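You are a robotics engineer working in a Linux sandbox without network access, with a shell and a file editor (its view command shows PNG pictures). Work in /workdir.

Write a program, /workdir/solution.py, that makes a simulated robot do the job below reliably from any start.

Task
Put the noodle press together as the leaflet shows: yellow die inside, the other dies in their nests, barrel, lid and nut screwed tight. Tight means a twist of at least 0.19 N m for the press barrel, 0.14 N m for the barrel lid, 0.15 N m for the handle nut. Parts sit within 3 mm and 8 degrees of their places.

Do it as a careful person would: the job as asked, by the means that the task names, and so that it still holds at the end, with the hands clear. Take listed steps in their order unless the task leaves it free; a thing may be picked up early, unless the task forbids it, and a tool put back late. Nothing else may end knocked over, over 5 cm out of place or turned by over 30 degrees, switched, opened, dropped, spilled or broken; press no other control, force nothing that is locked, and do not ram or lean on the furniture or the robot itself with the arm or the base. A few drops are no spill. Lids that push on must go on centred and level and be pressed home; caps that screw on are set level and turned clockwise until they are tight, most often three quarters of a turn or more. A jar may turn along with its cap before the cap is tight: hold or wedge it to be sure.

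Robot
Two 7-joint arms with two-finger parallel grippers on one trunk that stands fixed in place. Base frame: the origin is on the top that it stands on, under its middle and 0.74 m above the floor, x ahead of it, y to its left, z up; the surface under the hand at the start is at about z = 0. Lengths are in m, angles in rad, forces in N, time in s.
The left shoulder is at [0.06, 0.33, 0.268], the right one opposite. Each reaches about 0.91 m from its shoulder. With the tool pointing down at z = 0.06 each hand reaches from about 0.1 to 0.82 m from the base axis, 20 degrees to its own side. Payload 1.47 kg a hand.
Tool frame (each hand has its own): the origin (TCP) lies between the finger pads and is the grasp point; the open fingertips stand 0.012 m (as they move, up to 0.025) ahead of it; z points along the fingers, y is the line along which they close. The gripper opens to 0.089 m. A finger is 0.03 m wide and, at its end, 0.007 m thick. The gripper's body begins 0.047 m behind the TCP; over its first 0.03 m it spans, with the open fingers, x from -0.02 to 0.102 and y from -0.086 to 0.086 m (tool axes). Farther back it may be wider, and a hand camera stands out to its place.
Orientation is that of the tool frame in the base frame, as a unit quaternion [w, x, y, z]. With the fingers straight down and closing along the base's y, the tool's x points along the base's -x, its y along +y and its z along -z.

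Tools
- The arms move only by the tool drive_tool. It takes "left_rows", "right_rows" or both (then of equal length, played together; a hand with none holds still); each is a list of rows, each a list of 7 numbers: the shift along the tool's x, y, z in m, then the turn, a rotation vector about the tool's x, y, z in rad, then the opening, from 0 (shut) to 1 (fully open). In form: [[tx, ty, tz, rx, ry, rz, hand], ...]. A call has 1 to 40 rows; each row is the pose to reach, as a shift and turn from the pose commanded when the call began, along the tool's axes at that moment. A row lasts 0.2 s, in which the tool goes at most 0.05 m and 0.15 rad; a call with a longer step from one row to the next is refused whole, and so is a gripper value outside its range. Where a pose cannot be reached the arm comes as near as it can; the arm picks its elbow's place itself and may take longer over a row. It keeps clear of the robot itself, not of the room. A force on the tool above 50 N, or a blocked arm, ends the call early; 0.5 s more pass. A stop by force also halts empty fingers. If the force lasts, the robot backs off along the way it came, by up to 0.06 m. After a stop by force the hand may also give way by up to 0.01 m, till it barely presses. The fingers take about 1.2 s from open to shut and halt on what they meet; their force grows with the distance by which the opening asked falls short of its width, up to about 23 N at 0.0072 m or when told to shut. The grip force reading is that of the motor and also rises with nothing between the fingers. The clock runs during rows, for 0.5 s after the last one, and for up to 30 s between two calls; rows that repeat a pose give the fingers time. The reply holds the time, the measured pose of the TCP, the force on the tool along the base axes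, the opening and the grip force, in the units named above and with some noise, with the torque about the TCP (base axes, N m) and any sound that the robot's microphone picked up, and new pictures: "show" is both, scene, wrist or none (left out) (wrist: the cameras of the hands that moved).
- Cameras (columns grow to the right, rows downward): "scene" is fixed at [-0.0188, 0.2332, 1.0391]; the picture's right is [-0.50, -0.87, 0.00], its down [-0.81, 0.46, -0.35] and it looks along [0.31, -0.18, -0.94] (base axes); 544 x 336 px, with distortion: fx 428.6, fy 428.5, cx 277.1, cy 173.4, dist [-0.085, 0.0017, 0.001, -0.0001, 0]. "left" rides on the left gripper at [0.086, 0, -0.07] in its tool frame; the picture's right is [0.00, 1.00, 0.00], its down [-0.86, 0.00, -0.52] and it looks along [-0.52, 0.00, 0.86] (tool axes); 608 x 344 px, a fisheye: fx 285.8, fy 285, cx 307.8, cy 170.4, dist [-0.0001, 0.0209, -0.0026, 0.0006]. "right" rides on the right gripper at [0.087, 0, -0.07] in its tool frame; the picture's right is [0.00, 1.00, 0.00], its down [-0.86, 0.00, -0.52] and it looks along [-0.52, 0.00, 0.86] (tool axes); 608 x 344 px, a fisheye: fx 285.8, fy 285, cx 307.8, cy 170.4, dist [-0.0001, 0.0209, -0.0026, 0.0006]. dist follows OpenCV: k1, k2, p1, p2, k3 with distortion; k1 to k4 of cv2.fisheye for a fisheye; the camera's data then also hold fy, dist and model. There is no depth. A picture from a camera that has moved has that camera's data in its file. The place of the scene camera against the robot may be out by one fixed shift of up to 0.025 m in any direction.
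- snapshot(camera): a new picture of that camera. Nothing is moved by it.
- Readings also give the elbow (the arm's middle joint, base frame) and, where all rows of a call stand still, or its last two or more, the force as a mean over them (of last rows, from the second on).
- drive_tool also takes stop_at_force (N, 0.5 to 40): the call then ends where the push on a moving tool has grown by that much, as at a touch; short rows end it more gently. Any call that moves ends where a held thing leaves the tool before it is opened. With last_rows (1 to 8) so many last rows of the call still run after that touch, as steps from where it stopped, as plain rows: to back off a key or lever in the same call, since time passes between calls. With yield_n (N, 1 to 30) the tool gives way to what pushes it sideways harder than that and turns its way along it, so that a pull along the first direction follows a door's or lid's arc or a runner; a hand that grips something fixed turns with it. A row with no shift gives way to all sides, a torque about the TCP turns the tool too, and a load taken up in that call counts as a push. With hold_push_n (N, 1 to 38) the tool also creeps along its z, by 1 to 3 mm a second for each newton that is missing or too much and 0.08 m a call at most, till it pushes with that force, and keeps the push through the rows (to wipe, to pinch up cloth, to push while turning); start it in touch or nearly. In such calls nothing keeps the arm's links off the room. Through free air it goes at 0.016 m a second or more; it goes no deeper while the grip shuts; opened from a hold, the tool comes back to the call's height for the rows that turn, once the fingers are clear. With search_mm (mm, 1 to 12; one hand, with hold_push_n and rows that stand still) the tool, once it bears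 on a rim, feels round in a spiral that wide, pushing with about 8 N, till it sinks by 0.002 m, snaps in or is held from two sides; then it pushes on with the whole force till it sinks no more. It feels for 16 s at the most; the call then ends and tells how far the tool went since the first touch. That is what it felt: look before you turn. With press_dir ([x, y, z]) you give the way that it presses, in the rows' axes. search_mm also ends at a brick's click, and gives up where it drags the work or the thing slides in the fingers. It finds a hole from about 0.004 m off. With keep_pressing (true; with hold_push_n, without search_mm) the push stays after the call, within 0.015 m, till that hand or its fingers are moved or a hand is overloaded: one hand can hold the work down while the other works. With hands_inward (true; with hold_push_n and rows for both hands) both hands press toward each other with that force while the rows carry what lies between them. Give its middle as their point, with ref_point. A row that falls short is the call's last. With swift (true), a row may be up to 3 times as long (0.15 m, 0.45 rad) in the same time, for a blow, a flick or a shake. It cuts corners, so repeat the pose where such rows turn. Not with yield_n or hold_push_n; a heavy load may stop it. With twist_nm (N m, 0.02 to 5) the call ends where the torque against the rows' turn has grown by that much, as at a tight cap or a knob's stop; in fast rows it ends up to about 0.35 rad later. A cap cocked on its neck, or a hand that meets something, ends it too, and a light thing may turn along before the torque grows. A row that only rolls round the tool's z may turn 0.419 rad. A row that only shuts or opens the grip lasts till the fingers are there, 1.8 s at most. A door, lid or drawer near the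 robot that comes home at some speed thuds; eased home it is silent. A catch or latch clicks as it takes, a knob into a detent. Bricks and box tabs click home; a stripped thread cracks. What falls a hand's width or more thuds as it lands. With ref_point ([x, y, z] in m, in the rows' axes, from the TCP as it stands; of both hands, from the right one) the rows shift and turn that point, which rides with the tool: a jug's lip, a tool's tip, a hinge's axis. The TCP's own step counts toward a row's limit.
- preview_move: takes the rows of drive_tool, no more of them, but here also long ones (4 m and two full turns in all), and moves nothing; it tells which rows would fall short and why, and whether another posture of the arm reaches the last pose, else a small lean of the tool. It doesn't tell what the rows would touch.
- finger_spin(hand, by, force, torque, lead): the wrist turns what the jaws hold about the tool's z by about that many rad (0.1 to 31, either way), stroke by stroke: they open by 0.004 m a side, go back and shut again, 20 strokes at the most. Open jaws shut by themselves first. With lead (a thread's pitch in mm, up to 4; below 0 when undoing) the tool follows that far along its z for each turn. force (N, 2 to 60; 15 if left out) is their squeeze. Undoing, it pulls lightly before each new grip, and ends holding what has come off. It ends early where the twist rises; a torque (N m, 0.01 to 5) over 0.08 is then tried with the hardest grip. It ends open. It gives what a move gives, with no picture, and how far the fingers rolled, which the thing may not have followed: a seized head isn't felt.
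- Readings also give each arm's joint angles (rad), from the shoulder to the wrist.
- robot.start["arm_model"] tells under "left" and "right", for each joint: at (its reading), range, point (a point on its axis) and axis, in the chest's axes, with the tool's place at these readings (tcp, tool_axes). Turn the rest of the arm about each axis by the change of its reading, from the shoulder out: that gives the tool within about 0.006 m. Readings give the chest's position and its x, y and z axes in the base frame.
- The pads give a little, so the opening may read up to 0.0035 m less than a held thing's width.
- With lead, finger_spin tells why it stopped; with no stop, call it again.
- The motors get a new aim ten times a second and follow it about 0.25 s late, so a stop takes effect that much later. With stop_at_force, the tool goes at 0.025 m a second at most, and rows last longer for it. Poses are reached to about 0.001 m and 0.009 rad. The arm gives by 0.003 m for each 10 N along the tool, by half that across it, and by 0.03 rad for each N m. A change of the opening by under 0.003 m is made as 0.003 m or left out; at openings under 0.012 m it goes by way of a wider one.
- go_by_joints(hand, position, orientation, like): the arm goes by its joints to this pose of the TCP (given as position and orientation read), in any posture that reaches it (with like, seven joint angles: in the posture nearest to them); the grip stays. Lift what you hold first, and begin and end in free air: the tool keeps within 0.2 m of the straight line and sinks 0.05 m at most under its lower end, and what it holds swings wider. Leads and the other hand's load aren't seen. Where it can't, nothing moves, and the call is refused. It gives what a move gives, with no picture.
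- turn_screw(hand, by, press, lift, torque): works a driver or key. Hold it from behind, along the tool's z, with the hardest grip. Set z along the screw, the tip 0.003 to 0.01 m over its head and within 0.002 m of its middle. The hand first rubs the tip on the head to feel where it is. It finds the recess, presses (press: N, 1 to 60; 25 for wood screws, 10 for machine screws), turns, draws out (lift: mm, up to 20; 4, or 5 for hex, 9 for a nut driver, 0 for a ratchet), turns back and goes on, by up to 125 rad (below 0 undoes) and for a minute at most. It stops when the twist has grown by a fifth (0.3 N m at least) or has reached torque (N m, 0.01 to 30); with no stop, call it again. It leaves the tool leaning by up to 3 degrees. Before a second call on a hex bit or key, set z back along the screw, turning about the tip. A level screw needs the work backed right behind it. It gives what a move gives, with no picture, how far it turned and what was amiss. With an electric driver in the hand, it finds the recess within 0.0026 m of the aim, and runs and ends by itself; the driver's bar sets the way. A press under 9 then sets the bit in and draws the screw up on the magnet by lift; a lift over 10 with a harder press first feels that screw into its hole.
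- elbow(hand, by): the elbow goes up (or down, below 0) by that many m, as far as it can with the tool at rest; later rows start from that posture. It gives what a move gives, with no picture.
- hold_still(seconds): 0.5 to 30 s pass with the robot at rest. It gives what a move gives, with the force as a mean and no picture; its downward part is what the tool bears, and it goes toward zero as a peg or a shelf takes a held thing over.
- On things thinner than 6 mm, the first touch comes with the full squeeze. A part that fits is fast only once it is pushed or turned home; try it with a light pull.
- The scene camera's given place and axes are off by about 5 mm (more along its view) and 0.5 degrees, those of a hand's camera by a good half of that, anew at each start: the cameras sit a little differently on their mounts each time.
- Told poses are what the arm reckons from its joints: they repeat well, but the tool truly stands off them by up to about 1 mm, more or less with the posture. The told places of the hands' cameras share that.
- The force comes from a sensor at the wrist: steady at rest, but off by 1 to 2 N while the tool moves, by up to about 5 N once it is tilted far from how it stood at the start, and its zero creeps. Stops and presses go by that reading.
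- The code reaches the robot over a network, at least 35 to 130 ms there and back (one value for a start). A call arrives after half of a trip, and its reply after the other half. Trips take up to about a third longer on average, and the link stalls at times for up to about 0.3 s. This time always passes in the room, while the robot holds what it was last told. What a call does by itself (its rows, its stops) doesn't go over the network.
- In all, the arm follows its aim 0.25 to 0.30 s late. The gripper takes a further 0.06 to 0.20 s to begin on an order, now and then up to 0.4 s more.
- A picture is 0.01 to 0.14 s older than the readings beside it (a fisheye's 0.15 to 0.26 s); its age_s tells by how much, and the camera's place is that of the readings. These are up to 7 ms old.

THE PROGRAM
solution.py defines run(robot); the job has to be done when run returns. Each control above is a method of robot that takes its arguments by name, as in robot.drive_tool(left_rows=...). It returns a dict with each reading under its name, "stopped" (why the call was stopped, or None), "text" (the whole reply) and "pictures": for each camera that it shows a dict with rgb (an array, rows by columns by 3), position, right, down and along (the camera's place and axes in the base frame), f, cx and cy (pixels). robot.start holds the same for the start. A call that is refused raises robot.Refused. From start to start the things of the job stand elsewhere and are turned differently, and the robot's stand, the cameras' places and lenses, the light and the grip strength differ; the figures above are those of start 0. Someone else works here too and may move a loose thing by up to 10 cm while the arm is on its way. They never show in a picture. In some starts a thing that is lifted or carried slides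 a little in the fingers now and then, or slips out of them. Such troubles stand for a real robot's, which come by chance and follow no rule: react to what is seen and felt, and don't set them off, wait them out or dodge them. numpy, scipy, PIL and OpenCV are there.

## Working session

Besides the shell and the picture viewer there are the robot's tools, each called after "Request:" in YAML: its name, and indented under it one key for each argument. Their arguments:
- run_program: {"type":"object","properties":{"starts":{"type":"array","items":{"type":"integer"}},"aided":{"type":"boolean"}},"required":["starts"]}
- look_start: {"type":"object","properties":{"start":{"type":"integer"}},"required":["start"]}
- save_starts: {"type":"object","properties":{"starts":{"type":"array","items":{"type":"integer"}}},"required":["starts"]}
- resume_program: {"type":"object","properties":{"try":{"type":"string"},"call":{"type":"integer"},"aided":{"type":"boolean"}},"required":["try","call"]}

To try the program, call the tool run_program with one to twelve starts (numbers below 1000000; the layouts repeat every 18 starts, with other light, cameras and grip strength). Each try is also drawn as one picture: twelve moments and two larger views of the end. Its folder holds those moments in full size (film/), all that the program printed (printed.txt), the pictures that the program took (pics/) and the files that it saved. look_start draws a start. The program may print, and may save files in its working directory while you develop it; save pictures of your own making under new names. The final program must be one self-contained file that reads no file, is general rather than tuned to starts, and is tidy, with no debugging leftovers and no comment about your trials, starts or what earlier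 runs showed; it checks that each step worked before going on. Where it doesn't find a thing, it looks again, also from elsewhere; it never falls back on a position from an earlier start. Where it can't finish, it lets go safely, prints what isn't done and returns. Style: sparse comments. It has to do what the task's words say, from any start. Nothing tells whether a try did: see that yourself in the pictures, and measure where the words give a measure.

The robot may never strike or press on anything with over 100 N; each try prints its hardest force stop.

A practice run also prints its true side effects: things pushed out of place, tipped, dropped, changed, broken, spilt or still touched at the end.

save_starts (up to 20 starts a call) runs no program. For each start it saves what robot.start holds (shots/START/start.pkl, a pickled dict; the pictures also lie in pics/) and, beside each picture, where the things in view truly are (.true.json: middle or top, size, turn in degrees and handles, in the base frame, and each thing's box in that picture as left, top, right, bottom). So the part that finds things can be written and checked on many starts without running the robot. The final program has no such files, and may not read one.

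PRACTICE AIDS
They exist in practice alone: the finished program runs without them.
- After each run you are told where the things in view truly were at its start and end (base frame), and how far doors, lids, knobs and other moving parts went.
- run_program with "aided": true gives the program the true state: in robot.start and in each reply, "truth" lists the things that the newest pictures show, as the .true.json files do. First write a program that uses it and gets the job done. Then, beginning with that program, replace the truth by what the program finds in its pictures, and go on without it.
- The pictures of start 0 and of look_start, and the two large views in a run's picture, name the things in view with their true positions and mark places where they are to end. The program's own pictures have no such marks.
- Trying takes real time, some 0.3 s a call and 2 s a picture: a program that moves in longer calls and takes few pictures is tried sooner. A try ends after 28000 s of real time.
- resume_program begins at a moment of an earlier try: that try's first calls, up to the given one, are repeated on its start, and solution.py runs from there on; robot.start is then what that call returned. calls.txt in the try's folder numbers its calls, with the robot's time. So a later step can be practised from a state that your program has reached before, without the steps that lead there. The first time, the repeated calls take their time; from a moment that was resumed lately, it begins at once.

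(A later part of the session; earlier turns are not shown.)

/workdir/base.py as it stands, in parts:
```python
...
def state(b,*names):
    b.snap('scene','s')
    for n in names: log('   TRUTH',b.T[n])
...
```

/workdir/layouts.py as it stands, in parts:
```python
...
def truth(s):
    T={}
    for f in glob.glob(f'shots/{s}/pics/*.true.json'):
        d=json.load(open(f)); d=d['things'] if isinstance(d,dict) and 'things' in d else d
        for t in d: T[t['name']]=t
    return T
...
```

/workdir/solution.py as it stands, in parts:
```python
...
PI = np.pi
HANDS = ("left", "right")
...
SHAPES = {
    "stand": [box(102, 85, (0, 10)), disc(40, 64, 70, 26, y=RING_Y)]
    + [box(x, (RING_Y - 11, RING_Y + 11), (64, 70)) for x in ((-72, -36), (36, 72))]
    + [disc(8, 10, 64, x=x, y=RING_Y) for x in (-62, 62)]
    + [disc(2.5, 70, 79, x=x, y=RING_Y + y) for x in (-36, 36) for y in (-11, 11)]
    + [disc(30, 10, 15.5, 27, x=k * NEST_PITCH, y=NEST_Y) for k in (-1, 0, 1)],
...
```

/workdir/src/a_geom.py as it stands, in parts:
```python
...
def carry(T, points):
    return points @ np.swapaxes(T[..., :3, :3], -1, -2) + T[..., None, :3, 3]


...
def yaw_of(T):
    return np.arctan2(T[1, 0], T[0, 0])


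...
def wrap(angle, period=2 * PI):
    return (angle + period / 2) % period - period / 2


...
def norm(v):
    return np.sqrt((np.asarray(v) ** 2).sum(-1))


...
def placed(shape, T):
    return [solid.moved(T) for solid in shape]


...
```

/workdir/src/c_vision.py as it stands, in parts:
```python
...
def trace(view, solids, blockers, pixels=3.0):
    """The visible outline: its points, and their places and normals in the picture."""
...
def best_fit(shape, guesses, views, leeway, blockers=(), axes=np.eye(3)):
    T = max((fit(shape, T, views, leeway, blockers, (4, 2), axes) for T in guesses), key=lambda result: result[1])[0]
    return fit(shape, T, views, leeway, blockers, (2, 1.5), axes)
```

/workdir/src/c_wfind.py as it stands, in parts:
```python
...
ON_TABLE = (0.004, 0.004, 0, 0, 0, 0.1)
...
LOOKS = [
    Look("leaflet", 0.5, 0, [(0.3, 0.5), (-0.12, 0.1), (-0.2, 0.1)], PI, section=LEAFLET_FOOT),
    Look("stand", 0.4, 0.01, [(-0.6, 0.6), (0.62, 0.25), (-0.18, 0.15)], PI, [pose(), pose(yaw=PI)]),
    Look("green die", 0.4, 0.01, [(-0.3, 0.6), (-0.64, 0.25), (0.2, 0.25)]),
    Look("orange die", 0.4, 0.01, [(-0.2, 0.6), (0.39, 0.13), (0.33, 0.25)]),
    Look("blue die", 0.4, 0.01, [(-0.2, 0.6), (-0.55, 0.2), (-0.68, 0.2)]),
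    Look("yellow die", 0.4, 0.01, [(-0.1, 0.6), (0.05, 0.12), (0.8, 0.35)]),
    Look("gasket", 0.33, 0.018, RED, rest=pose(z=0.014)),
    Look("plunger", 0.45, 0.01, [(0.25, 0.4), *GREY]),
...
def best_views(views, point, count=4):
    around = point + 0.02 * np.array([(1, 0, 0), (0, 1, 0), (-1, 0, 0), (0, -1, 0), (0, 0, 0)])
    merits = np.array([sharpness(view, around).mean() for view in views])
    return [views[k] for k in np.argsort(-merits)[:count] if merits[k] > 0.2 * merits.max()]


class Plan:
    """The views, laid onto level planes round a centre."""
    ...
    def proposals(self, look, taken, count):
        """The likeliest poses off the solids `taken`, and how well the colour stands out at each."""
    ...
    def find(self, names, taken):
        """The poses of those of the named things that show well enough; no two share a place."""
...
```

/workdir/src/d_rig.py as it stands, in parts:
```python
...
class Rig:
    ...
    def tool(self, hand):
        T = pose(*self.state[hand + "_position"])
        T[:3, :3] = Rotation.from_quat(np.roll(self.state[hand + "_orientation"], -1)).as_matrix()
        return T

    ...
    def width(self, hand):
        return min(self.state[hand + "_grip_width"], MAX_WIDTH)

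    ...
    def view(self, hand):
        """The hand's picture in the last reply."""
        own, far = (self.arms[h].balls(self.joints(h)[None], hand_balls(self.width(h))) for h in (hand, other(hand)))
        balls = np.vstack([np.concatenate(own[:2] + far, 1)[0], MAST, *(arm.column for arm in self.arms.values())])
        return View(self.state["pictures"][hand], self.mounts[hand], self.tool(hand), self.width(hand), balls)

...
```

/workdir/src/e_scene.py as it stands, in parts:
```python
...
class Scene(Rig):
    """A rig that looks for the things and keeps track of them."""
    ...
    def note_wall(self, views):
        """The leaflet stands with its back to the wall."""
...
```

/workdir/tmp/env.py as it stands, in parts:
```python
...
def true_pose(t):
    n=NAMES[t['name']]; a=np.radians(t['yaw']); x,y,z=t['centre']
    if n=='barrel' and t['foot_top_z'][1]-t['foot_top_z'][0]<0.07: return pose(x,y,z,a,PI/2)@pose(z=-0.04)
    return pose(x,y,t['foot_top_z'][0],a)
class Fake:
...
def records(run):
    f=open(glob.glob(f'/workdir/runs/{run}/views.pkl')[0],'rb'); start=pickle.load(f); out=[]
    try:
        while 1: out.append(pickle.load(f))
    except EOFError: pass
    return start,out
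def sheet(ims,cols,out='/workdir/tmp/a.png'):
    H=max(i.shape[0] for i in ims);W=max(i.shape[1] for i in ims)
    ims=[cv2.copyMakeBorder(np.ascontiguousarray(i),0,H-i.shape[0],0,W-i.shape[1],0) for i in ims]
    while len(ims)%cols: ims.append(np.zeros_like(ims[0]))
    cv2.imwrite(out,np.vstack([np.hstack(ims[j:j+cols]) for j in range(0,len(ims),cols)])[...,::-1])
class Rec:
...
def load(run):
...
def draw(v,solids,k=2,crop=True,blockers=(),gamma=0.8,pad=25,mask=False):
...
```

```bash
cd /workdir; cat src/e_scene.py src/z_dev.py
```

```text
# ---------------------------------------------------------------- knowing where things are

WHOLE_TABLE = (0.33, 0), (0.6, 0.9)


class Scene(Rig):
    """A rig that looks for the things and keeps track of them."""

    def find(self, names, views, region=WHOLE_TABLE):
        """Note where the named things are in these views; gives those not seen."""
        beneath = ["rest"] * ("gasket" in names)
        found = Plan(views, *region).find(names, self.solids(names + beneath) + self.walls)
        self.things.update(found)
        if "gasket" in found and found["gasket"][2, 3] > 0.01:
            x, y = found["gasket"][:2, 3]
            rest = best_fit(SHAPES["rest"], [pose(x, y, 0, yaw) for yaw in turns(32)[:16]], best_views(views, np.array([x, y, 0.01])),
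                            ON_TABLE, self.solids(["rest"]))[0]
            self.things.update(rest=rest, gasket=aligned(found["gasket"], rest, 0))
        return [name for name in names if name not in found]

    def views_from(self, stations, hands=HANDS):
        """A picture from each station that an arm can reach; a station is a list of tool poses, any of which will do."""
        best = {}
        for hand in hands:
            for spot in self.spots(hand, np.concatenate(stations), np.zeros(3), self.load(hand)):
                station = spot.index // len(stations[0])
                best[station] = min(spot, best.get(station, spot), key=lambda s: s.cost)
        views = []
        for hand in hands:
            for station in sorted(k for k in best if best[k].hand == hand):
                try:
                    self.park(other(hand))
                    self.go(best[station])
                    views.append(self.look(hand))
                except Trouble as trouble:
                    print("a viewpoint was left out:", trouble)
        return views

    def views_round(self, point, heights, hands=HANDS):
        """Pictures of one place, from as many sides as there are heights."""
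        return self.views_from([[downward((*point[:2], z), side + turn) for turn in (0, -0.4, 0.4)]
                                for side, z in zip(turns(len(heights)), heights)], hands)

    def views_of_table(self, rows):
        """Pictures from rows (distance before the leaflet, places along the table, heading, lean)."""
        return self.views_from([[self.things["leaflet"] @ downward((along, -before - shift, 0.33), heading, lean) for shift in (0, -0.05, 0.05)]
                                for before, places, heading, lean in rows for along in places])

    def note_wall(self, views):
        """The leaflet stands with its back to the wall."""
        self.walls = []
        if self.find(["leaflet"], views):
            return False
        self.walls = placed(BEHIND_LEAFLET, self.things["leaflet"])
        self.choose_parks()
        return True

    def find_wall(self):
        """Until the wall is known, the hands only rise, draw in and turn on the spot."""
        views = [self.view(hand) for hand in HANDS]
        for turn in (0, 0.7, -1.4):
            for hand in HANDS:
                self.jaws(hand, 0)
                tool = self.aim[hand]
                inward = self.arms[hand].base - tool[:2, 3]
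                shift = np.r_[inward * max(1 - 0.36 / norm(inward), 0), max(0.36 - tool[2, 3], 0)]
                self.line(hand, shifted(tool, shift) @ pose(yaw=turn))
                views.append(self.look(hand))
            if self.note_wall(views):
                return views
        raise Trouble("the leaflet is not to be seen")

    def calibrate(self):
        """Correct each camera's mount from pictures of the stand; gives those pictures."""
        views = []
        for hand in HANDS[::-1]:
            own = self.views_round(self.things["stand"][:3, 3], (0.18, 0.25, 0.18, 0.25), [hand])
            if len(own) > 1:
                fit(SHAPES["stand"], self.things["stand"], own, (0.01, 0.01, 0.0005, 0.002, 0.002, 0.05),
                    reaches=(8, 5, 3, 2, 1.5), mount=self.mounts[hand])
            views += own
        if views:
            self.things["stand"] = fit(SHAPES["stand"], self.things["stand"], views, ON_TABLE)[0]
        return views

    def sweeps(self):
        """Pictures of the whole table, then of its borders."""
        places = np.array([-0.42, -0.14, 0.14, 0.42])
        yield self.views_of_table([(0.3, places, 0, 0.35), (0.3, places[::-1], PI, 0.35), (0.3, (-0.2, 0.2), -PI / 2, 0.2)])
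        yield self.views_of_table([(0.15, 1.4 * places, PI / 2, 0.3), (0.5, 1.4 * places[::-1], -PI / 2, 0.4), (0.7, places, 0, 0.4)])

    def survey(self, names):
        views = self.find_wall()
        for more in self.sweeps():
            views += more
            if "stand" not in self.things and not self.find(["stand"], views):
                views += self.calibrate()
                self.things["leaflet"] = fit(SHAPES["leaflet"], self.things["leaflet"], views, ON_TABLE)[0]
            if "stand" in self.things and not self.find([name for name in names if name not in self.things], views):
                break
        if "stand" not in self.things:
            raise Trouble("the stand is not to be seen")
        self.spread = Delaunay([T[:2, 3] for T in self.things.values()] + [arm.base for arm in self.arms.values()])

    def search(self, name):
        """Look for a thing round where it was, and then everywhere."""
        last = self.things.pop(name, None)
        if last is not None and not self.find([name], self.views_round(last[:3, 3], (0.27, 0.27, 0.27)), (last[:2, 3], (0.25, 0.25))):
            return
        views = []
        for more in self.sweeps():
            views += more
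            if not self.find([name], views):
                return
        raise Trouble(f"the {name} is not to be seen")

    def free_places(self, name, radius):
        """Points on the table with room for a thing, the nearest to where it lies first."""
        points = np.dstack(np.meshgrid(np.arange(0.16, 0.6, 0.03), np.arange(-0.6, 0.6, 0.03), 0.005)).reshape(-1, 3)
        room = distance(self.solids([name]) + self.walls, points) - radius
        reach = np.min([norm(points[:, :2] - arm.base) for arm in self.arms.values()], 0)
        cost = norm(points - self.things[name][:3, 3]) + 0.4 * np.exp(-room / 0.04) + 2 * np.maximum(0.33 - reach, 0)
        usable = (room > 0.02) & (reach > 0.22) & (self.spread.find_simplex(points[:, :2]) >= 0)
        places = []
        for point in points[usable][np.argsort(cost[usable])]:
            if all(norm(point[:2] - place) > 0.08 for place in places):
                places.append(point[:2])
        return places


import pickle, time, traceback
LOG=open('log.txt','w')
def log(*a): print(*a,file=LOG,flush=True)
np.set_printoptions(precision=4,suppress=True,linewidth=200)
NAMES={'press stand':'stand','thin noodle die':'yellow die','flat noodle die':'green die','thick noodle die':'orange die','wide noodle die':'blue die','die holder':'holder','barrel gasket':'gasket','press plunger':'plunger','buffer ring':'buffer ring','press handle':'handle','press barrel':'barrel','barrel lid':'lid','handle nut':'nut','leaflet':'leaflet','wooden rest':'rest'}
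def true_pose(t):
    n=NAMES[t['name']]; a=np.radians(t['yaw']); x,y,z=t['centre']
    if n=='barrel' and t['foot_top_z'][1]-t['foot_top_z'][0]<0.07: return pose(x,y,z,a,PI/2)@pose(z=-0.04)
    return pose(x,y,t['foot_top_z'][0],a)
class Spy:
    def __init__(s,robot):
        s.r=robot; s.Refused=robot.Refused; s.start=robot.start; s.n=0; s.truth={}; s.tag=''; s.f=open('views.pkl','wb'); s.note(s.start)
        pickle.dump({k:v for k,v in s.start.items() if k!='pictures'},s.f)
    def note(s,r):
        for t in r.get('truth') or []:
            if t['name'] in NAMES: s.truth[NAMES[t['name']]]=t
    def __getattr__(s,m):
        def f(**kw):
            s.n+=1; h=kw.get('hand') or ('left' if 'left_rows' in kw else 'right')
            try: r=getattr(s.r,m)(**kw)
            except s.Refused as e: log(f'#{s.n} {m} REFUSED {e}'); raise
            s.note(r)
            if h+'_position' in r:
                o={k:v for k,v in kw.items() if k not in('hand','position','orientation','like','left_rows','right_rows')}
                dq=f" dq={np.abs(np.array(kw['like'])-r[h+'_joint angles']).max():.3f}" if 'like' in kw else ''
                snd=[l for l in r['text'].split('\n') if l.startswith(('sound','fingers rolled','heard'))or 'thud' in l or 'crack' in l or 'felt' in l or 'first touch' in l]
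                log(f"#{s.n} {m[:5]} {h[0]} t={r['t']} p={r[h+'_position']} F={r[h+'_ft_force']} w={r[h+'_grip_width']} g={r[h+'_grasp_force']}{dq} {o or ''} {r['stopped'] or ''} {snd or ''}")
            if r.get('pictures'):
                pickle.dump(dict(n=s.n,tag=s.tag,state={k:v for k,v in r.items() if k not in('text','truth')},truth=dict(s.truth),seen=[NAMES.get(t['name']) for t in r.get('truth') or []]),s.f); s.f.flush()
            return r
        return f
```

```bash
cd /workdir; cat tmp/env.py tmp/cal.py tmp/t11.py; cat lg.sh layouts.py; ls runs | tail -20; cat explib.py | head -150
```

```text
import pickle,time,json,glob,sys
sys.path.insert(0,'/workdir')
import os
for f in sorted(glob.glob('/workdir/src/[a-y]_*.py')): exec(compile(open(f).read(),f,'exec'))
np.set_printoptions(precision=3,suppress=True,linewidth=150)
NAMES={'press stand':'stand','thin noodle die':'yellow die','flat noodle die':'green die','thick noodle die':'orange die','wide noodle die':'blue die','die holder':'holder','barrel gasket':'gasket','press plunger':'plunger','buffer ring':'buffer ring','press handle':'handle','press barrel':'barrel','barrel lid':'lid','handle nut':'nut','leaflet':'leaflet','wooden rest':'rest'}
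def true_pose(t):
    n=NAMES[t['name']]; a=np.radians(t['yaw']); x,y,z=t['centre']
    if n=='barrel' and t['foot_top_z'][1]-t['foot_top_z'][0]<0.07: return pose(x,y,z,a,PI/2)@pose(z=-0.04)
    return pose(x,y,t['foot_top_z'][0],a)
class Fake:
    Refused=RuntimeError
    def __init__(s,k): s.start=pickle.load(open(f'/workdir/shots/{k}/start.pkl','rb'))
class Kin:
    """kinematic stand-in for the robot"""
    Refused=RuntimeError
    def __init__(s,k):
        s.start=pickle.load(open(f'/workdir/shots/{k}/start.pkl','rb')); s.s=dict(s.start); s.s['pictures']={}; s.n=0
        s.arms={h:Arm(s.start['arm_model'][h],np.array([0,0,0.268])) for h in HANDS}
    def put(s,h,q):
        T=s.arms[h].forward(np.array([q]))[0][0]; s.s=dict(s.s); s.n+=1
        s.s[h+'_joint angles']=list(q); s.s[h+'_position']=T[:3,3].tolist(); s.s[h+'_orientation']=np.roll(Rotation.from_matrix(T[:3,:3]).as_quat(),1).tolist(); return s.s
    def go_by_joints(s,hand,position,orientation,like): return s.put(hand,like)
    def drive_tool(s,left_rows=None,right_rows=None,**kw):
        h='left' if left_rows else 'right'; a=s.arms[h]; q=np.array([s.s[h+'_joint angles']]); T=a.forward(q)[0][0]
        for r in left_rows or right_rows: q,_=a.follow((T@from_vector(np.array(r[:6])))[None],q)
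        s.s[h+'_grip_width']=r[6]*MAX_WIDTH; return s.put(h,q[0])
def records(run):
    f=open(glob.glob(f'/workdir/runs/{run}/views.pkl')[0],'rb'); start=pickle.load(f); out=[]
    try:
        while 1: out.append(pickle.load(f))
    except EOFError: pass
    return start,out
def sheet(ims,cols,out='/workdir/tmp/a.png'):
    H=max(i.shape[0] for i in ims);W=max(i.shape[1] for i in ims)
    ims=[cv2.copyMakeBorder(np.ascontiguousarray(i),0,H-i.shape[0],0,W-i.shape[1],0) for i in ims]
    while len(ims)%cols: ims.append(np.zeros_like(ims[0]))
    cv2.imwrite(out,np.vstack([np.hstack(ims[j:j+cols]) for j in range(0,len(ims),cols)])[...,::-1])
class Rec:
    def __init__(s,st): s.start=st
def load(run):
    st,R=records(run); r=Rig(Rec(st)); V=[]; C={h:Camera() for h in HANDS}
    for x in R:
        r.state=x['state']; h,p=list(x['state']['pictures'].items())[0]
        own=np.concatenate(r.arms[h].balls(r.joints(h)[None],r.load(h))[:2],1)[0]
        v=View(p,C[h],r.tool(h),r.width(h),np.vstack([own,r.body(other(h)),MAST,*(a.column for a in r.arms.values())]))
        v.hand,v.tag,v.rgb,v.tool,v.truth,v.n=h,x['tag'],p['rgb'],r.tool(h),{n:true_pose(t) for n,t in x['truth'].items()},x['n']; V.append(v)
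    g=np.dstack(np.meshgrid(np.arange(0.1,0.45,0.01),np.arange(-0.4,0.4,0.01),0.0)).reshape(-1,3)
    for h in HANDS:
        vs=[v for v in V if v.hand==h and v.tag=='survey']
        if vs: C[h].tint=np.median(np.vstack([sample(v.image,v.project(g[v.sees(g)])) for v in vs]),0)
    return V
def draw(v,solids,k=2,crop=True,blockers=(),gamma=0.8,pad=25,mask=False):
    im=(255*np.clip(v.rgb/np.percentile(v.rgb,99),0,1)**gamma).astype(np.uint8)
    if mask: im[v.open==0]//=2; im[v.open==0,2]+=100
    im=cv2.resize(im,None,fx=k,fy=k,interpolation=cv2.INTER_CUBIC if k>1 else cv2.INTER_AREA); U=[]
    for s in solids:
        P,uv,n,_=trace(v,s,blockers); U.append(uv)
        for p in (uv+0.5)*k-0.5: cv2.circle(im,tuple(np.round(p*16).astype(int).tolist()),8 if k<3 else 14,(0,255,0),-1,cv2.LINE_AA,4)
    U=np.vstack(U) if U else []
    if crop and len(U):
        a=np.maximum((U.min(0)-pad)*k,0).astype(int); b=((U.max(0)+pad)*k).astype(int); im=im[a[1]:b[1],a[0]:b[0]]
    return im[::-1,::-1]

RUNS=['019_start3','020_start21','020_start18','020_start2','020_start10']+[f'022_start{k}' for k in(37,40,41,42,43,52,53)]
def calibrated(run):
    V=load(run); T=[v for v in V if v.tag=='survey'][-1].truth['stand']
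    for h in HANDS:
        vs=[v for v in V if v.hand==h and v.tag=='calib']
        fit(SHAPES['stand'],T,vs,(0.01,0.01,0.0005,0.002,0.002,0.05),reaches=(8,5,3,2,1.5),camera=vs[0].camera)
    return V
import pickle,numpy as np
D={**pickle.load(open('tmp/det0.pkl','rb')),**pickle.load(open('tmp/det1.pkl','rb'))}
for n in dict.fromkeys(k[1] for k in D):
    C=[D[k][0] for k in D if k[1]==n]; f=lambda c:c[0]*c[1]**0.5
    ok=[max([c for c in x if c[3]==n],key=f,default=None) for x in C]; bad=[max([c for c in x if c[3]!=n],key=f,default=(0,0,0,'')) for x in C]
    print(f'{n:12} miss',sum(o is None for o in ok),'t',round(np.mean([D[k][1] for k in D if k[1]==n]),1),'err',round(1000*max(o[4] for o in ok if o),1),'true',' '.join(f'{f(o):.2f}' if o else '----' for o in ok))
    print(' '*31,'false',' '.join(f'{f(b):.2f}' for b in bad),{b[3] for b in bad})
    if n in('stand','holder','handle','barrel','leaflet'): print(' '*31,'yaw  ',' '.join(f'{o[5]:4.0f}' if o else '----' for o in ok))
R=$(ls -d runs/* | tail -1); echo $R
grep -v '^left ->\|^right ->' $R/log.txt | sed -e "s/'size': \[[^]]*\], //; s/{'name': //; s/'centre': //; s/'foot_top_z'/z/; s/ q=\[[^]]*\]//; s/stopped in row/row/; s/the force on the tool changed by.*/FORCE/; /joints allow a turn/d" | cut -c1-${1:-260}
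ls $R/pics/*.png | grep -v scene | xargs -n1 basename | sed 's/.png//' | tr '\n' ' '
import json,glob,numpy as np,cv2
def truth(s):
    T={}
    for f in glob.glob(f'shots/{s}/pics/*.true.json'):
        d=json.load(open(f)); d=d['things'] if isinstance(d,dict) and 'things' in d else d
        for t in d: T[t['name']]=t
    return T
if __name__=='__main__':
    ims=[]
    col={'thin':(0,220,255),'flat':(0,200,0),'thick':(0,130,255),'wide':(255,80,0)}
    for s in range(18):
        T=truth(s); S=260; im=np.full((int(1.05*S),int(1.45*S),3),255,np.uint8)
        P=lambda x,y:(int((0.725-y)*S),int((0.85-x)*S))
        for b in((0.06,0.33),(0.06,-0.33)): cv2.circle(im,P(*b),int(0.063*S),(150,150,150),-1)
        cv2.circle(im,P(0,0),int(0.045*S),(60,60,60),-1)
        for n,t in T.items():
            x,y=t['centre'][:2]; a=np.radians(t['yaw']); u=np.array([np.cos(a),np.sin(a)]); v=np.array([-u[1],u[0]]); c=np.array([x,y])
            def box(l,w,k,th=1): cv2.polylines(im,[np.array([P(*(c+i*l/2*u+j*w/2*v)) for i,j in((1,1),(1,-1),(-1,-1),(-1,1))])],True,k,th)
            if n=='leaflet': box(0.42,0.19,(0,0,0))
            elif n=='press stand': box(0.204,0.17,(0,0,200),2); cv2.circle(im,P(*(c+0.037*v)),int(0.04*S),(90,90,90),1)
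            elif n=='press handle': box(0.12,0.024,(30,90,150),2)
            elif n=='press barrel': box(0.08,0.054,(90,90,90),2)
            elif n=='wooden rest': box(0.07,0.07,(30,90,150))
            else:
                r=t['size'][1]/2 if n!='die holder' else 0.03
                cv2.circle(im,P(x,y),int(min(r,0.03)*S),col.get(n.split()[0],(0,0,0)),2)
                if n.split()[0] not in col: cv2.putText(im,n.split()[1][0],P(x,y-0.03),0,0.4,(200,0,200),1)
        cv2.putText(im,f'{s} ({len(T)})',(3,14),0,0.5,(0,0,0),1); cv2.rectangle(im,(0,0),im.shape[1::-1],0,1); ims.append(im)
    ims+= [np.zeros_like(im)]*2
    cv2.imwrite('tmp/a.png',np.vstack([np.hstack(ims[j:j+4]) for j in range(0,20,4)]))
014_start13
015_start13
016_start13
017_start3
018_start3
019_start3
020_start10
020_start18
020_start2
020_start21
021_start13
022_start37
022_start40
022_start41
022_start42
022_start43
022_start45
022_start50
022_start52
022_start53
```

View /workdir/start0/pics/000_scene.png

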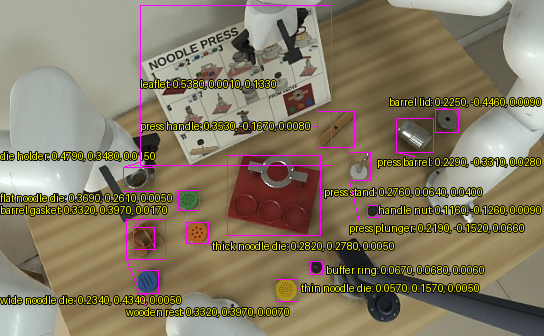

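```bash
cd /workdir; python - <<'E'
import re
s=open('tmp/env.py').read()
a=s.index('def load(run):'); b=s.index('def draw(')
s=s[:a]+'''def load(run,tags=None):
    st,R=records(run); r=Scene(Rec(st)); V=[]
    for x in R:
        if tags and x['tag'] not in tags: continue
        r.state=x['state']
        for h,p in x['state']['pictures'].items():
            if h not in HANDS: continue
            v=r.view(h)
            v.hand,v.tag,v.rgb,v.tool,v.truth,v.n,v.width=h,x['tag'],p['rgb'],r.tool(h),{n:true_pose(t) for n,t in x['truth'].items()},x['n'],r.width(h); V.append(v)
    return r,V
'''+s[b:]
s=s.replace("P,uv,n,_=trace","P,uv,n=trace")
open('tmp/env.py','w').write(s)
E
cat > tmp/cal.py <<'E'
RUNS=['019_start3','020_start21','020_start18','020_start2','020_start10']+[f'022_start{k}' for k in(37,40,41,42,43,52,53)]
def calibrated(run):
    r,V=load(run); T=[v for v in V if v.tag=='survey'][-1].truth['stand']
    for h in HANDS:
        vs=[v for v in V if v.hand==h and v.tag=='calib']
        fit(SHAPES['stand'],T,vs,(0.01,0.01,0.0005,0.002,0.002,0.05),reaches=(8,5,3,2,1.5),mount=r.mounts[h])
    return r,V
E
cat > tmp/t20.py <<'E'
exec(open('/workdir/tmp/env.py').read()); exec(open('/workdir/tmp/cal.py').read())
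PER={'stand':2*PI,'holder':PI,'handle':PI,'leaflet':2*PI}
def err(n,T,G):
    d=T[:3,3]-G[:3,3]; s=f'{1000*norm(d[:2]):.1f}'
    if n in PER: s+=f'/{np.degrees(wrap(yaw_of(T)-yaw_of(G),PER[n])):.0f}'
    if n=='barrel':
        c=carry(T,np.array([[0,0,.04]]))[0]-carry(G,np.array([[0,0,.04]]))[0]
        s=f'{1000*norm(c[:2]):.1f}/{np.degrees(np.arccos(np.clip(T[:3,2]@G[:3,2],-1,1))):.0f}'
    return s
names=[l.name for l in LOOKS if l.name not in('leaflet','stand')]
for run in RUNS[int(sys.argv[1])::2]:
    r,V=load(run); S=[v for v in V if v.tag=='survey']; G=S[-1].truth; t0=time.process_time()
    r.note_wall(S); t1=time.process_time(); r.find(['stand'],S); t2=time.process_time()
    e0=err('stand',r.things['stand'],G['stand'])
    C=[v for v in V if v.tag=='calib']
    for h in HANDS:
        fit(SHAPES['stand'],r.things['stand'],[v for v in C if v.hand==h],(0.01,0.01,0.0005,0.002,0.002,0.05),reaches=(8,5,3,2,1.5),mount=r.mounts[h])
    r.things['stand']=fit(SHAPES['stand'],r.things['stand'],C,ON_TABLE)[0]
    miss=r.find(names,S+C); t3=time.process_time()
    print(run,f'{t1-t0:.1f} {t2-t1:.1f} {t3-t2:.1f}',miss,e0,' '.join(f'{n.split()[0]}:{err(n,T,G[n])}' for n,T in r.things.items() if n in G),flush=True)
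E
export OMP_NUM_THREADS=1 OPENBLAS_NUM_THREADS=1; (python tmp/t20.py 0 > tmp/o0.txt 2>&1 &); timeout 500 python tmp/t20.py 1 > tmp/o1.txt 2>&1; sleep 15; cat tmp/o0.txt tmp/o1.txt
```

```text
019_start3 6.5 4.6 15.5 [] 1.6/-1 leaflet:3.2/-1 stand:1.7/-0 green:2.2 orange:1.9 blue:0.7 yellow:1.6 gasket:0.7 plunger:2.0 buffer:0.9 nut:0.8 lid:2.2 holder:0.4/0 barrel:0.7/0 handle:1.3/-0 rest:0.6
020_start18 6.5 4.4 14.9 [] 2.1/1 leaflet:1.5/0 stand:0.9/0 green:1.5 orange:1.2 blue:2.2 yellow:1.1 gasket:1.1 plunger:2.5 buffer:0.5 nut:0.6 lid:0.8 holder:0.4/1 barrel:1.5/0 handle:0.9/-0 rest:1.9
020_start10 6.6 4.6 16.0 [] 3.3/-0 leaflet:1.9/-0 stand:1.1/-0 green:1.5 orange:0.1 blue:0.6 yellow:0.7 gasket:0.9 plunger:0.3 buffer:0.9 nut:0.9 lid:0.6 holder:1.2/0 barrel:1.7/0 handle:1.1/0 rest:1.2
022_start40 6.1 4.1 13.9 [] 1.6/0 leaflet:1.9/-0 stand:0.7/-0 green:1.0 orange:1.6 blue:0.6 yellow:1.2 gasket:0.3 plunger:1.5 buffer:2.1 nut:1.9 lid:1.2 holder:1.0/-0 barrel:3.0/1 handle:1.5/-1 rest:1.2
022_start42 5.8 4.2 14.3 [] 2.5/-0 leaflet:2.4/-1 stand:2.0/-0 green:2.1 orange:0.6 blue:1.4 yellow:0.4 gasket:0.2 plunger:1.5 buffer:0.7 nut:1.9 lid:1.9 holder:0.8/-0 barrel:2.3/1 handle:1.4/0 rest:0.7
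022_start52 6.0 4.3 14.4 [] 1.1/0 leaflet:4.2/0 stand:0.1/0 green:1.0 orange:2.0 blue:1.7 yellow:1.9 gasket:1.4 plunger:2.5 buffer:1.4 nut:0.5 lid:1.2 holder:0.5/-1 barrel:1.0/1 handle:0.1/-0 rest:1.8
020_start21 6.6 4.7 15.3 [] 1.9/-1 leaflet:2.8/-1 stand:0.9/-1 green:4.2 orange:1.2 blue:2.3 yellow:1.9 gasket:1.1 plunger:1.0 buffer:1.5 nut:0.7 lid:1.1 holder:2.5/-2 barrel:1.9/0 handle:1.0/-0 rest:2.1
020_start2 6.5 4.2 15.3 ['gasket'] 1.2/-0 leaflet:3.5/-1 stand:0.5/-0 green:0.9 orange:1.3 blue:1.3 yellow:0.9 plunger:0.6 buffer:1.0 nut:0.8 lid:1.5 holder:0.1/-0 barrel:0.8/0 handle:1.1/-0
022_start37 6.8 4.6 14.7 [] 1.1/-0 leaflet:1.3/-0 stand:0.6/-0 green:0.7 orange:0.5 blue:0.7 yellow:1.1 gasket:2.0 plunger:0.7 buffer:0.9 nut:0.2 lid:0.5 holder:2.3/-2 barrel:1.9/0 handle:0.4/-0 rest:2.0
022_start41 6.2 4.2 14.7 [] 4.5/-1 leaflet:1.7/-1 stand:0.8/-0 green:1.7 orange:2.0 blue:2.2 yellow:0.6 gasket:1.2 plunger:2.9 buffer:1.2 nut:1.1 lid:2.1 holder:0.7/2 barrel:1.4/2 handle:1.5/-0 rest:0.9
022_start43 6.0 4.3 14.5 [] 3.3/0 leaflet:2.7/-0 stand:0.8/-0 green:1.3 orange:0.9 blue:0.2 yellow:0.3 gasket:1.7 plunger:1.6 buffer:1.6 nut:2.2 lid:0.5 holder:0.8/-1 barrel:1.7/0 handle:1.0/0 rest:2.0
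022_start53 5.8 4.4 14.8 [] 1.0/-0 leaflet:1.6/0 stand:0.6/-0 green:1.0 orange:0.4 blue:0.4 yellow:0.7 gasket:0.2 plunger:1.7 buffer:1.8 nut:1.8 lid:1.1 holder:1.5/0 barrel:2.9/0 handle:0.9/-0 rest:0.3
```

```bash
cd /workdir; cat > tmp/t21.py <<'E'
exec(open('/workdir/tmp/env.py').read()); exec(open('/workdir/tmp/cal.py').read())
r,V=calibrated('020_start2'); S=[v for v in V if v.tag in('survey','calib')]; G=[v for v in V if v.tag=='survey'][-1].truth
look=[l for l in LOOKS if l.name=='gasket'][0]
P=Plan(S,G['gasket'][:2,3],(0.13,0.13))
print(G['gasket'][:3,3])
for T,c in P.proposals(look,[],4):
    vs=best_views(S,T[:3,3]+(0,0,look.height)); T2,s=best_fit(look.shape,[T],vs,ON_TABLE,[]); print(T[:3,3],c,s,s*c**.5/look.usual,len(vs))
vs=best_views(S,G['gasket'][:3,3],6)
sheet([draw(v,[placed(SHAPES['gasket'],G['gasket'])],k=4) for v in vs],3)
E
python tmp/t21.py
cat > tmp/t22.py <<'E'
exec(open('/workdir/tmp/env.py').read())
from layouts import truth
for k in range(18):
    r=Scene(Fake(k)); G=true_pose(truth(k)['leaflet']); V=[r.view(h) for h in HANDS]
    ok=r.note_wall(V)
    print(k,ok,*( [1000*(r.things['leaflet']-G)[:2,3],np.degrees(wrap(yaw_of(r.things['leaflet'])-yaw_of(G))).round(1)] if ok else []),G[:2,3],np.degrees(yaw_of(G)).round(),[r.tool(h)[:3,3] for h in HANDS],flush=True)
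E
python tmp/t22.py
```

```text
[0.488 0.109 0.014]
[0.488 0.109 0.   ] 0.39211124181747437 0.2780996386151662 0.527704905637855 4
[0.528 0.084 0.   ] 0.043837446719408035 0.14825787669023321 0.09406465384072539 4
0 True [-2.246 -0.553] 0.3 [0.538 0.001] -93.0 [array([0.329, 0.326, 0.365]), array([ 0.494, -0.051,  0.269])]
1 True [-1.964 -3.474] -0.5 [ 0.636 -0.266] -91.0 [array([ 0.463, -0.006,  0.355]), array([ 0.39 , -0.53 ,  0.319])]
2 True [-3.06  -3.499] -0.1 [ 0.649 -0.096] -92.0 [array([0.39 , 0.044, 0.314]), array([ 0.432, -0.503,  0.309])]
3 True [ 0.352 -2.166] -0.1 [0.596 0.019] -91.0 [array([0.394, 0.242, 0.323]), array([ 0.436, -0.153,  0.282])]
4 True [-2.576  0.147] -0.5 [ 0.652 -0.212] -93.0 [array([0.463, 0.006, 0.294]), array([ 0.403, -0.38 ,  0.292])]
5 True [-2.492 -2.177] -0.7 [ 0.608 -0.004] -89.0 [array([0.419, 0.195, 0.28 ]), array([ 0.37 , -0.127,  0.304])]
6 True [ 1.363 -1.169] -0.5 [ 0.653 -0.091] -87.0 [array([0.463, 0.001, 0.261]), array([ 0.361, -0.29 ,  0.322])]
7 True [ 5.481 -0.724] 0.2 [0.641 0.106] -94.0 [array([0.337, 0.317, 0.349]), array([ 0.463, -0.014,  0.287])]
8 True [1.158 0.823] -0.4 [0.657 0.069] -89.0 [array([0.446, 0.241, 0.288]), array([ 0.429, -0.173,  0.298])]
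9 True [300.24  555.744] 0.2 [0.533 0.11 ] -45.0 [array([ 0.462, -0.023,  0.347]), array([ 0.448, -0.458,  0.296])]
10 True [-0.348 -1.187] 0.0 [0.643 0.109] -91.0 [array([0.357, 0.294, 0.35 ]), array([ 0.462, -0.023,  0.339])]
11 True [4.681 2.751] 0.1 [ 0.648 -0.219] -94.0 [array([ 0.533, -0.002,  0.268]), array([ 0.392, -0.402,  0.305])]
12 True [ 3.006 -2.822] -0.5 [ 0.658 -0.247] -92.0 [array([ 0.454, -0.091,  0.267]), array([ 0.068, -0.73 ,  0.26 ])]
13 True [ 3.146 -0.035] 0.1 [0.658 0.039] -91.0 [array([0.425, 0.182, 0.311]), array([ 0.443, -0.136,  0.276])]
14 True [-5.158 -2.262] -0.5 [0.578 0.078] -44.0 [array([ 0.463, -0.016,  0.298]), array([ 0.435, -0.406,  0.289])]
15 True [ 0.306 -4.375] -0.1 [ 0.623 -0.081] -91.0 [array([0.361, 0.152, 0.346]), array([ 0.43 , -0.171,  0.264])]
16 True [ 159.661 -355.648] 41.7 [0.665 0.13 ] -89.0 [array([0.433, 0.406, 0.323]), array([0.391, 0.031, 0.278])]
17 True [ 2.183 -0.943] 0.3 [ 0.636 -0.213] -93.0 [array([0.463, 0.023, 0.329]), array([ 0.479, -0.418,  0.259])]
```

View /workdir/tmp/a.png

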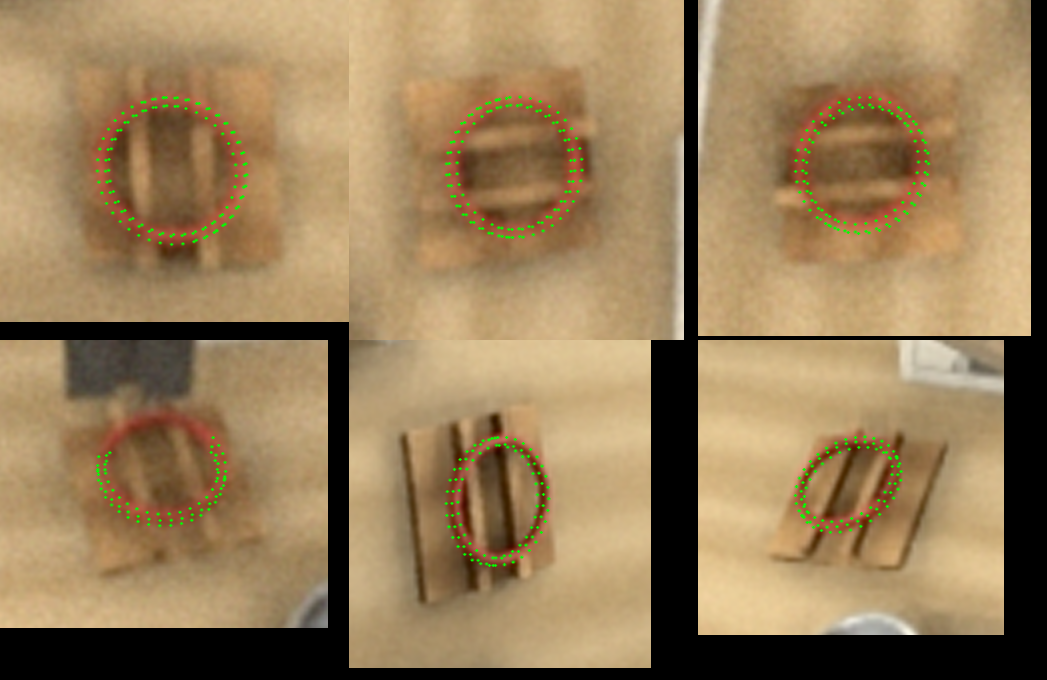

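```bash
cd /workdir; sed -i 's/Look("gasket", 0.33,/Look("gasket", 0.25,/' src/c_wfind.py; cat > tmp/t22.py <<'E'
exec(open('/workdir/tmp/env.py').read())
from layouts import truth
look=LOOKS[0]; ims=[]
for k in range(int(sys.argv[1]),18,2):
    r=Scene(Fake(k)); G=true_pose(truth(k)['leaflet']); V=[r.view(h) for h in HANDS]
    for v,h in zip(V,HANDS): v.rgb=r.state['pictures'][h]['rgb']
    P=Plan(V,*WHOLE_TABLE); out=[]
    for T,c in P.proposals(look,[],4):
        vs=best_views(V,T[:3,3])
        if not vs: continue
        T2,s=best_fit(look.shape,[T],vs,ON_TABLE,[]); n=sum(len(trace(v,placed(look.shape,T2),[])[0]) for v in vs)
        out.append(f"{'*' if norm((T2-G)[:2,3])<0.02 else ' '}{s*c**.5/look.usual:.2f} c{c:.2f} s{s:.2f} n{n} y{np.degrees(yaw_of(T2)):.0f}")
    print(k,' | '.join(out),flush=True)
    if k in(9,16): sheet([draw(v,[placed(look.shape,G)],k=1,crop=False,mask=True) for v in V],2,f'tmp/l{k}.png')
E
export OMP_NUM_THREADS=1 OPENBLAS_NUM_THREADS=1; (python tmp/t22.py 0 > tmp/o0.txt 2>&1 &); timeout 500 python tmp/t22.py 1 > tmp/o1.txt 2>&1; sleep 5; cat tmp/o0.txt tmp/o1.txt; python -c "
import cv2,numpy as np
cv2.imwrite('tmp/a.png',np.vstack([cv2.imread('tmp/l9.png'),cv2.imread('tmp/l16.png')]))"
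```

```text
0 *0.63 c0.41 s0.49 n684 y-93 |  0.33 c0.24 s0.33 n76 y-36 |  0.40 c0.55 s0.27 n198 y1 |  0.56 c0.44 s0.42 n130 y-180
2 *0.81 c0.52 s0.56 n372 y-92 |  0.43 c0.50 s0.31 n282 y-172 |  0.42 c0.41 s0.33 n39 y-141 |  0.58 c0.30 s0.53 n53 y-128
4 *0.89 c0.53 s0.61 n525 y-93 |  0.77 c0.47 s0.56 n111 y-49 |  0.19 c0.37 s0.15 n106 y-117 |  0.60 c0.56 s0.40 n362 y-6
6 *1.08 c0.55 s0.73 n227 y-88 |  0.82 c0.45 s0.61 n102 y-139 |  0.67 c0.51 s0.47 n170 y-0 |  0.23 c0.38 s0.19 n142 y-143
8 *0.77 c0.58 s0.51 n518 y-89 |  0.48 c0.37 s0.39 n299 y-89 |  0.60 c0.43 s0.46 n202 y-174 |  0.37 c0.43 s0.28 n355 y-174
10 *0.72 c0.50 s0.51 n645 y-91 |  0.51 c0.48 s0.36 n285 y-12 |  0.43 c0.34 s0.37 n468 y-91 |  0.37 c0.33 s0.32 n235 y-38
12 *1.14 c0.50 s0.81 n277 y-92 |  0.28 c0.40 s0.22 n98 y-119 |  0.69 c0.37 s0.57 n175 y-92 |  0.60 c0.42 s0.46 n206 y-173
14 *0.71 c0.57 s0.47 n465 y-44 |  0.31 c0.53 s0.22 n197 y2 |  0.30 c0.51 s0.21 n250 y1 |  0.26 c0.54 s0.18 n396 y1
16  0.74 c0.48 s0.54 n126 y-47 | *0.63 c0.50 s0.45 n470 y-89 |  0.62 c0.44 s0.47 n145 y-47 |  0.37 c0.34 s0.31 n266 y-89
1 *0.84 c0.55 s0.56 n598 y-91 |  0.35 c0.39 s0.28 n539 y-91 |  0.31 c0.37 s0.25 n540 y-91 |  0.14 c0.34 s0.12 n413 y-7
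3 *1.01 c0.53 s0.69 n591 y-91 |  0.73 c0.55 s0.49 n218 y-7 |  0.69 c0.41 s0.54 n111 y-47 |  0.31 c0.38 s0.25 n549 y-91
5 *0.83 c0.61 s0.53 n548 y-90 |  0.69 c0.54 s0.47 n189 y-179 |  0.46 c0.44 s0.34 n274 y-48 |  0.36 c0.46 s0.27 n203 y-169
7 *1.07 c0.56 s0.72 n320 y-94 |  0.59 c0.64 s0.37 n252 y-15 |  0.69 c0.50 s0.49 n100 y-41 |  0.31 c0.37 s0.26 n451 y-93
9  0.59 c0.44 s0.44 n219 y-106 | *0.43 c0.39 s0.35 n569 y-45 |  0.65 c0.24 s0.67 n95 y-45 |  0.95 c0.25 s0.94 n90 y-45
11 *1.24 c0.51 s0.87 n301 y-94 |  0.39 c0.41 s0.30 n262 y-56 |  0.29 c0.41 s0.22 n108 y-120 |  0.22 c0.36 s0.18 n123 y-114
13 *1.10 c0.51 s0.77 n537 y-91 |  0.66 c0.46 s0.49 n197 y-5 |  0.51 c0.34 s0.44 n359 y-91 |  0.52 c0.31 s0.46 n348 y-91
15  0.79 c0.46 s0.58 n116 y-42 | *1.10 c0.49 s0.78 n223 y-91 |  0.62 c0.42 s0.48 n142 y-42 |  0.27 c0.36 s0.22 n216 y-172
17 *0.81 c0.54 s0.55 n588 y-93 |  0.63 c0.60 s0.41 n388 y-2 |  0.37 c0.40 s0.29 n440 y-93 |  0.41 c0.39 s0.32 n478 y-93
```

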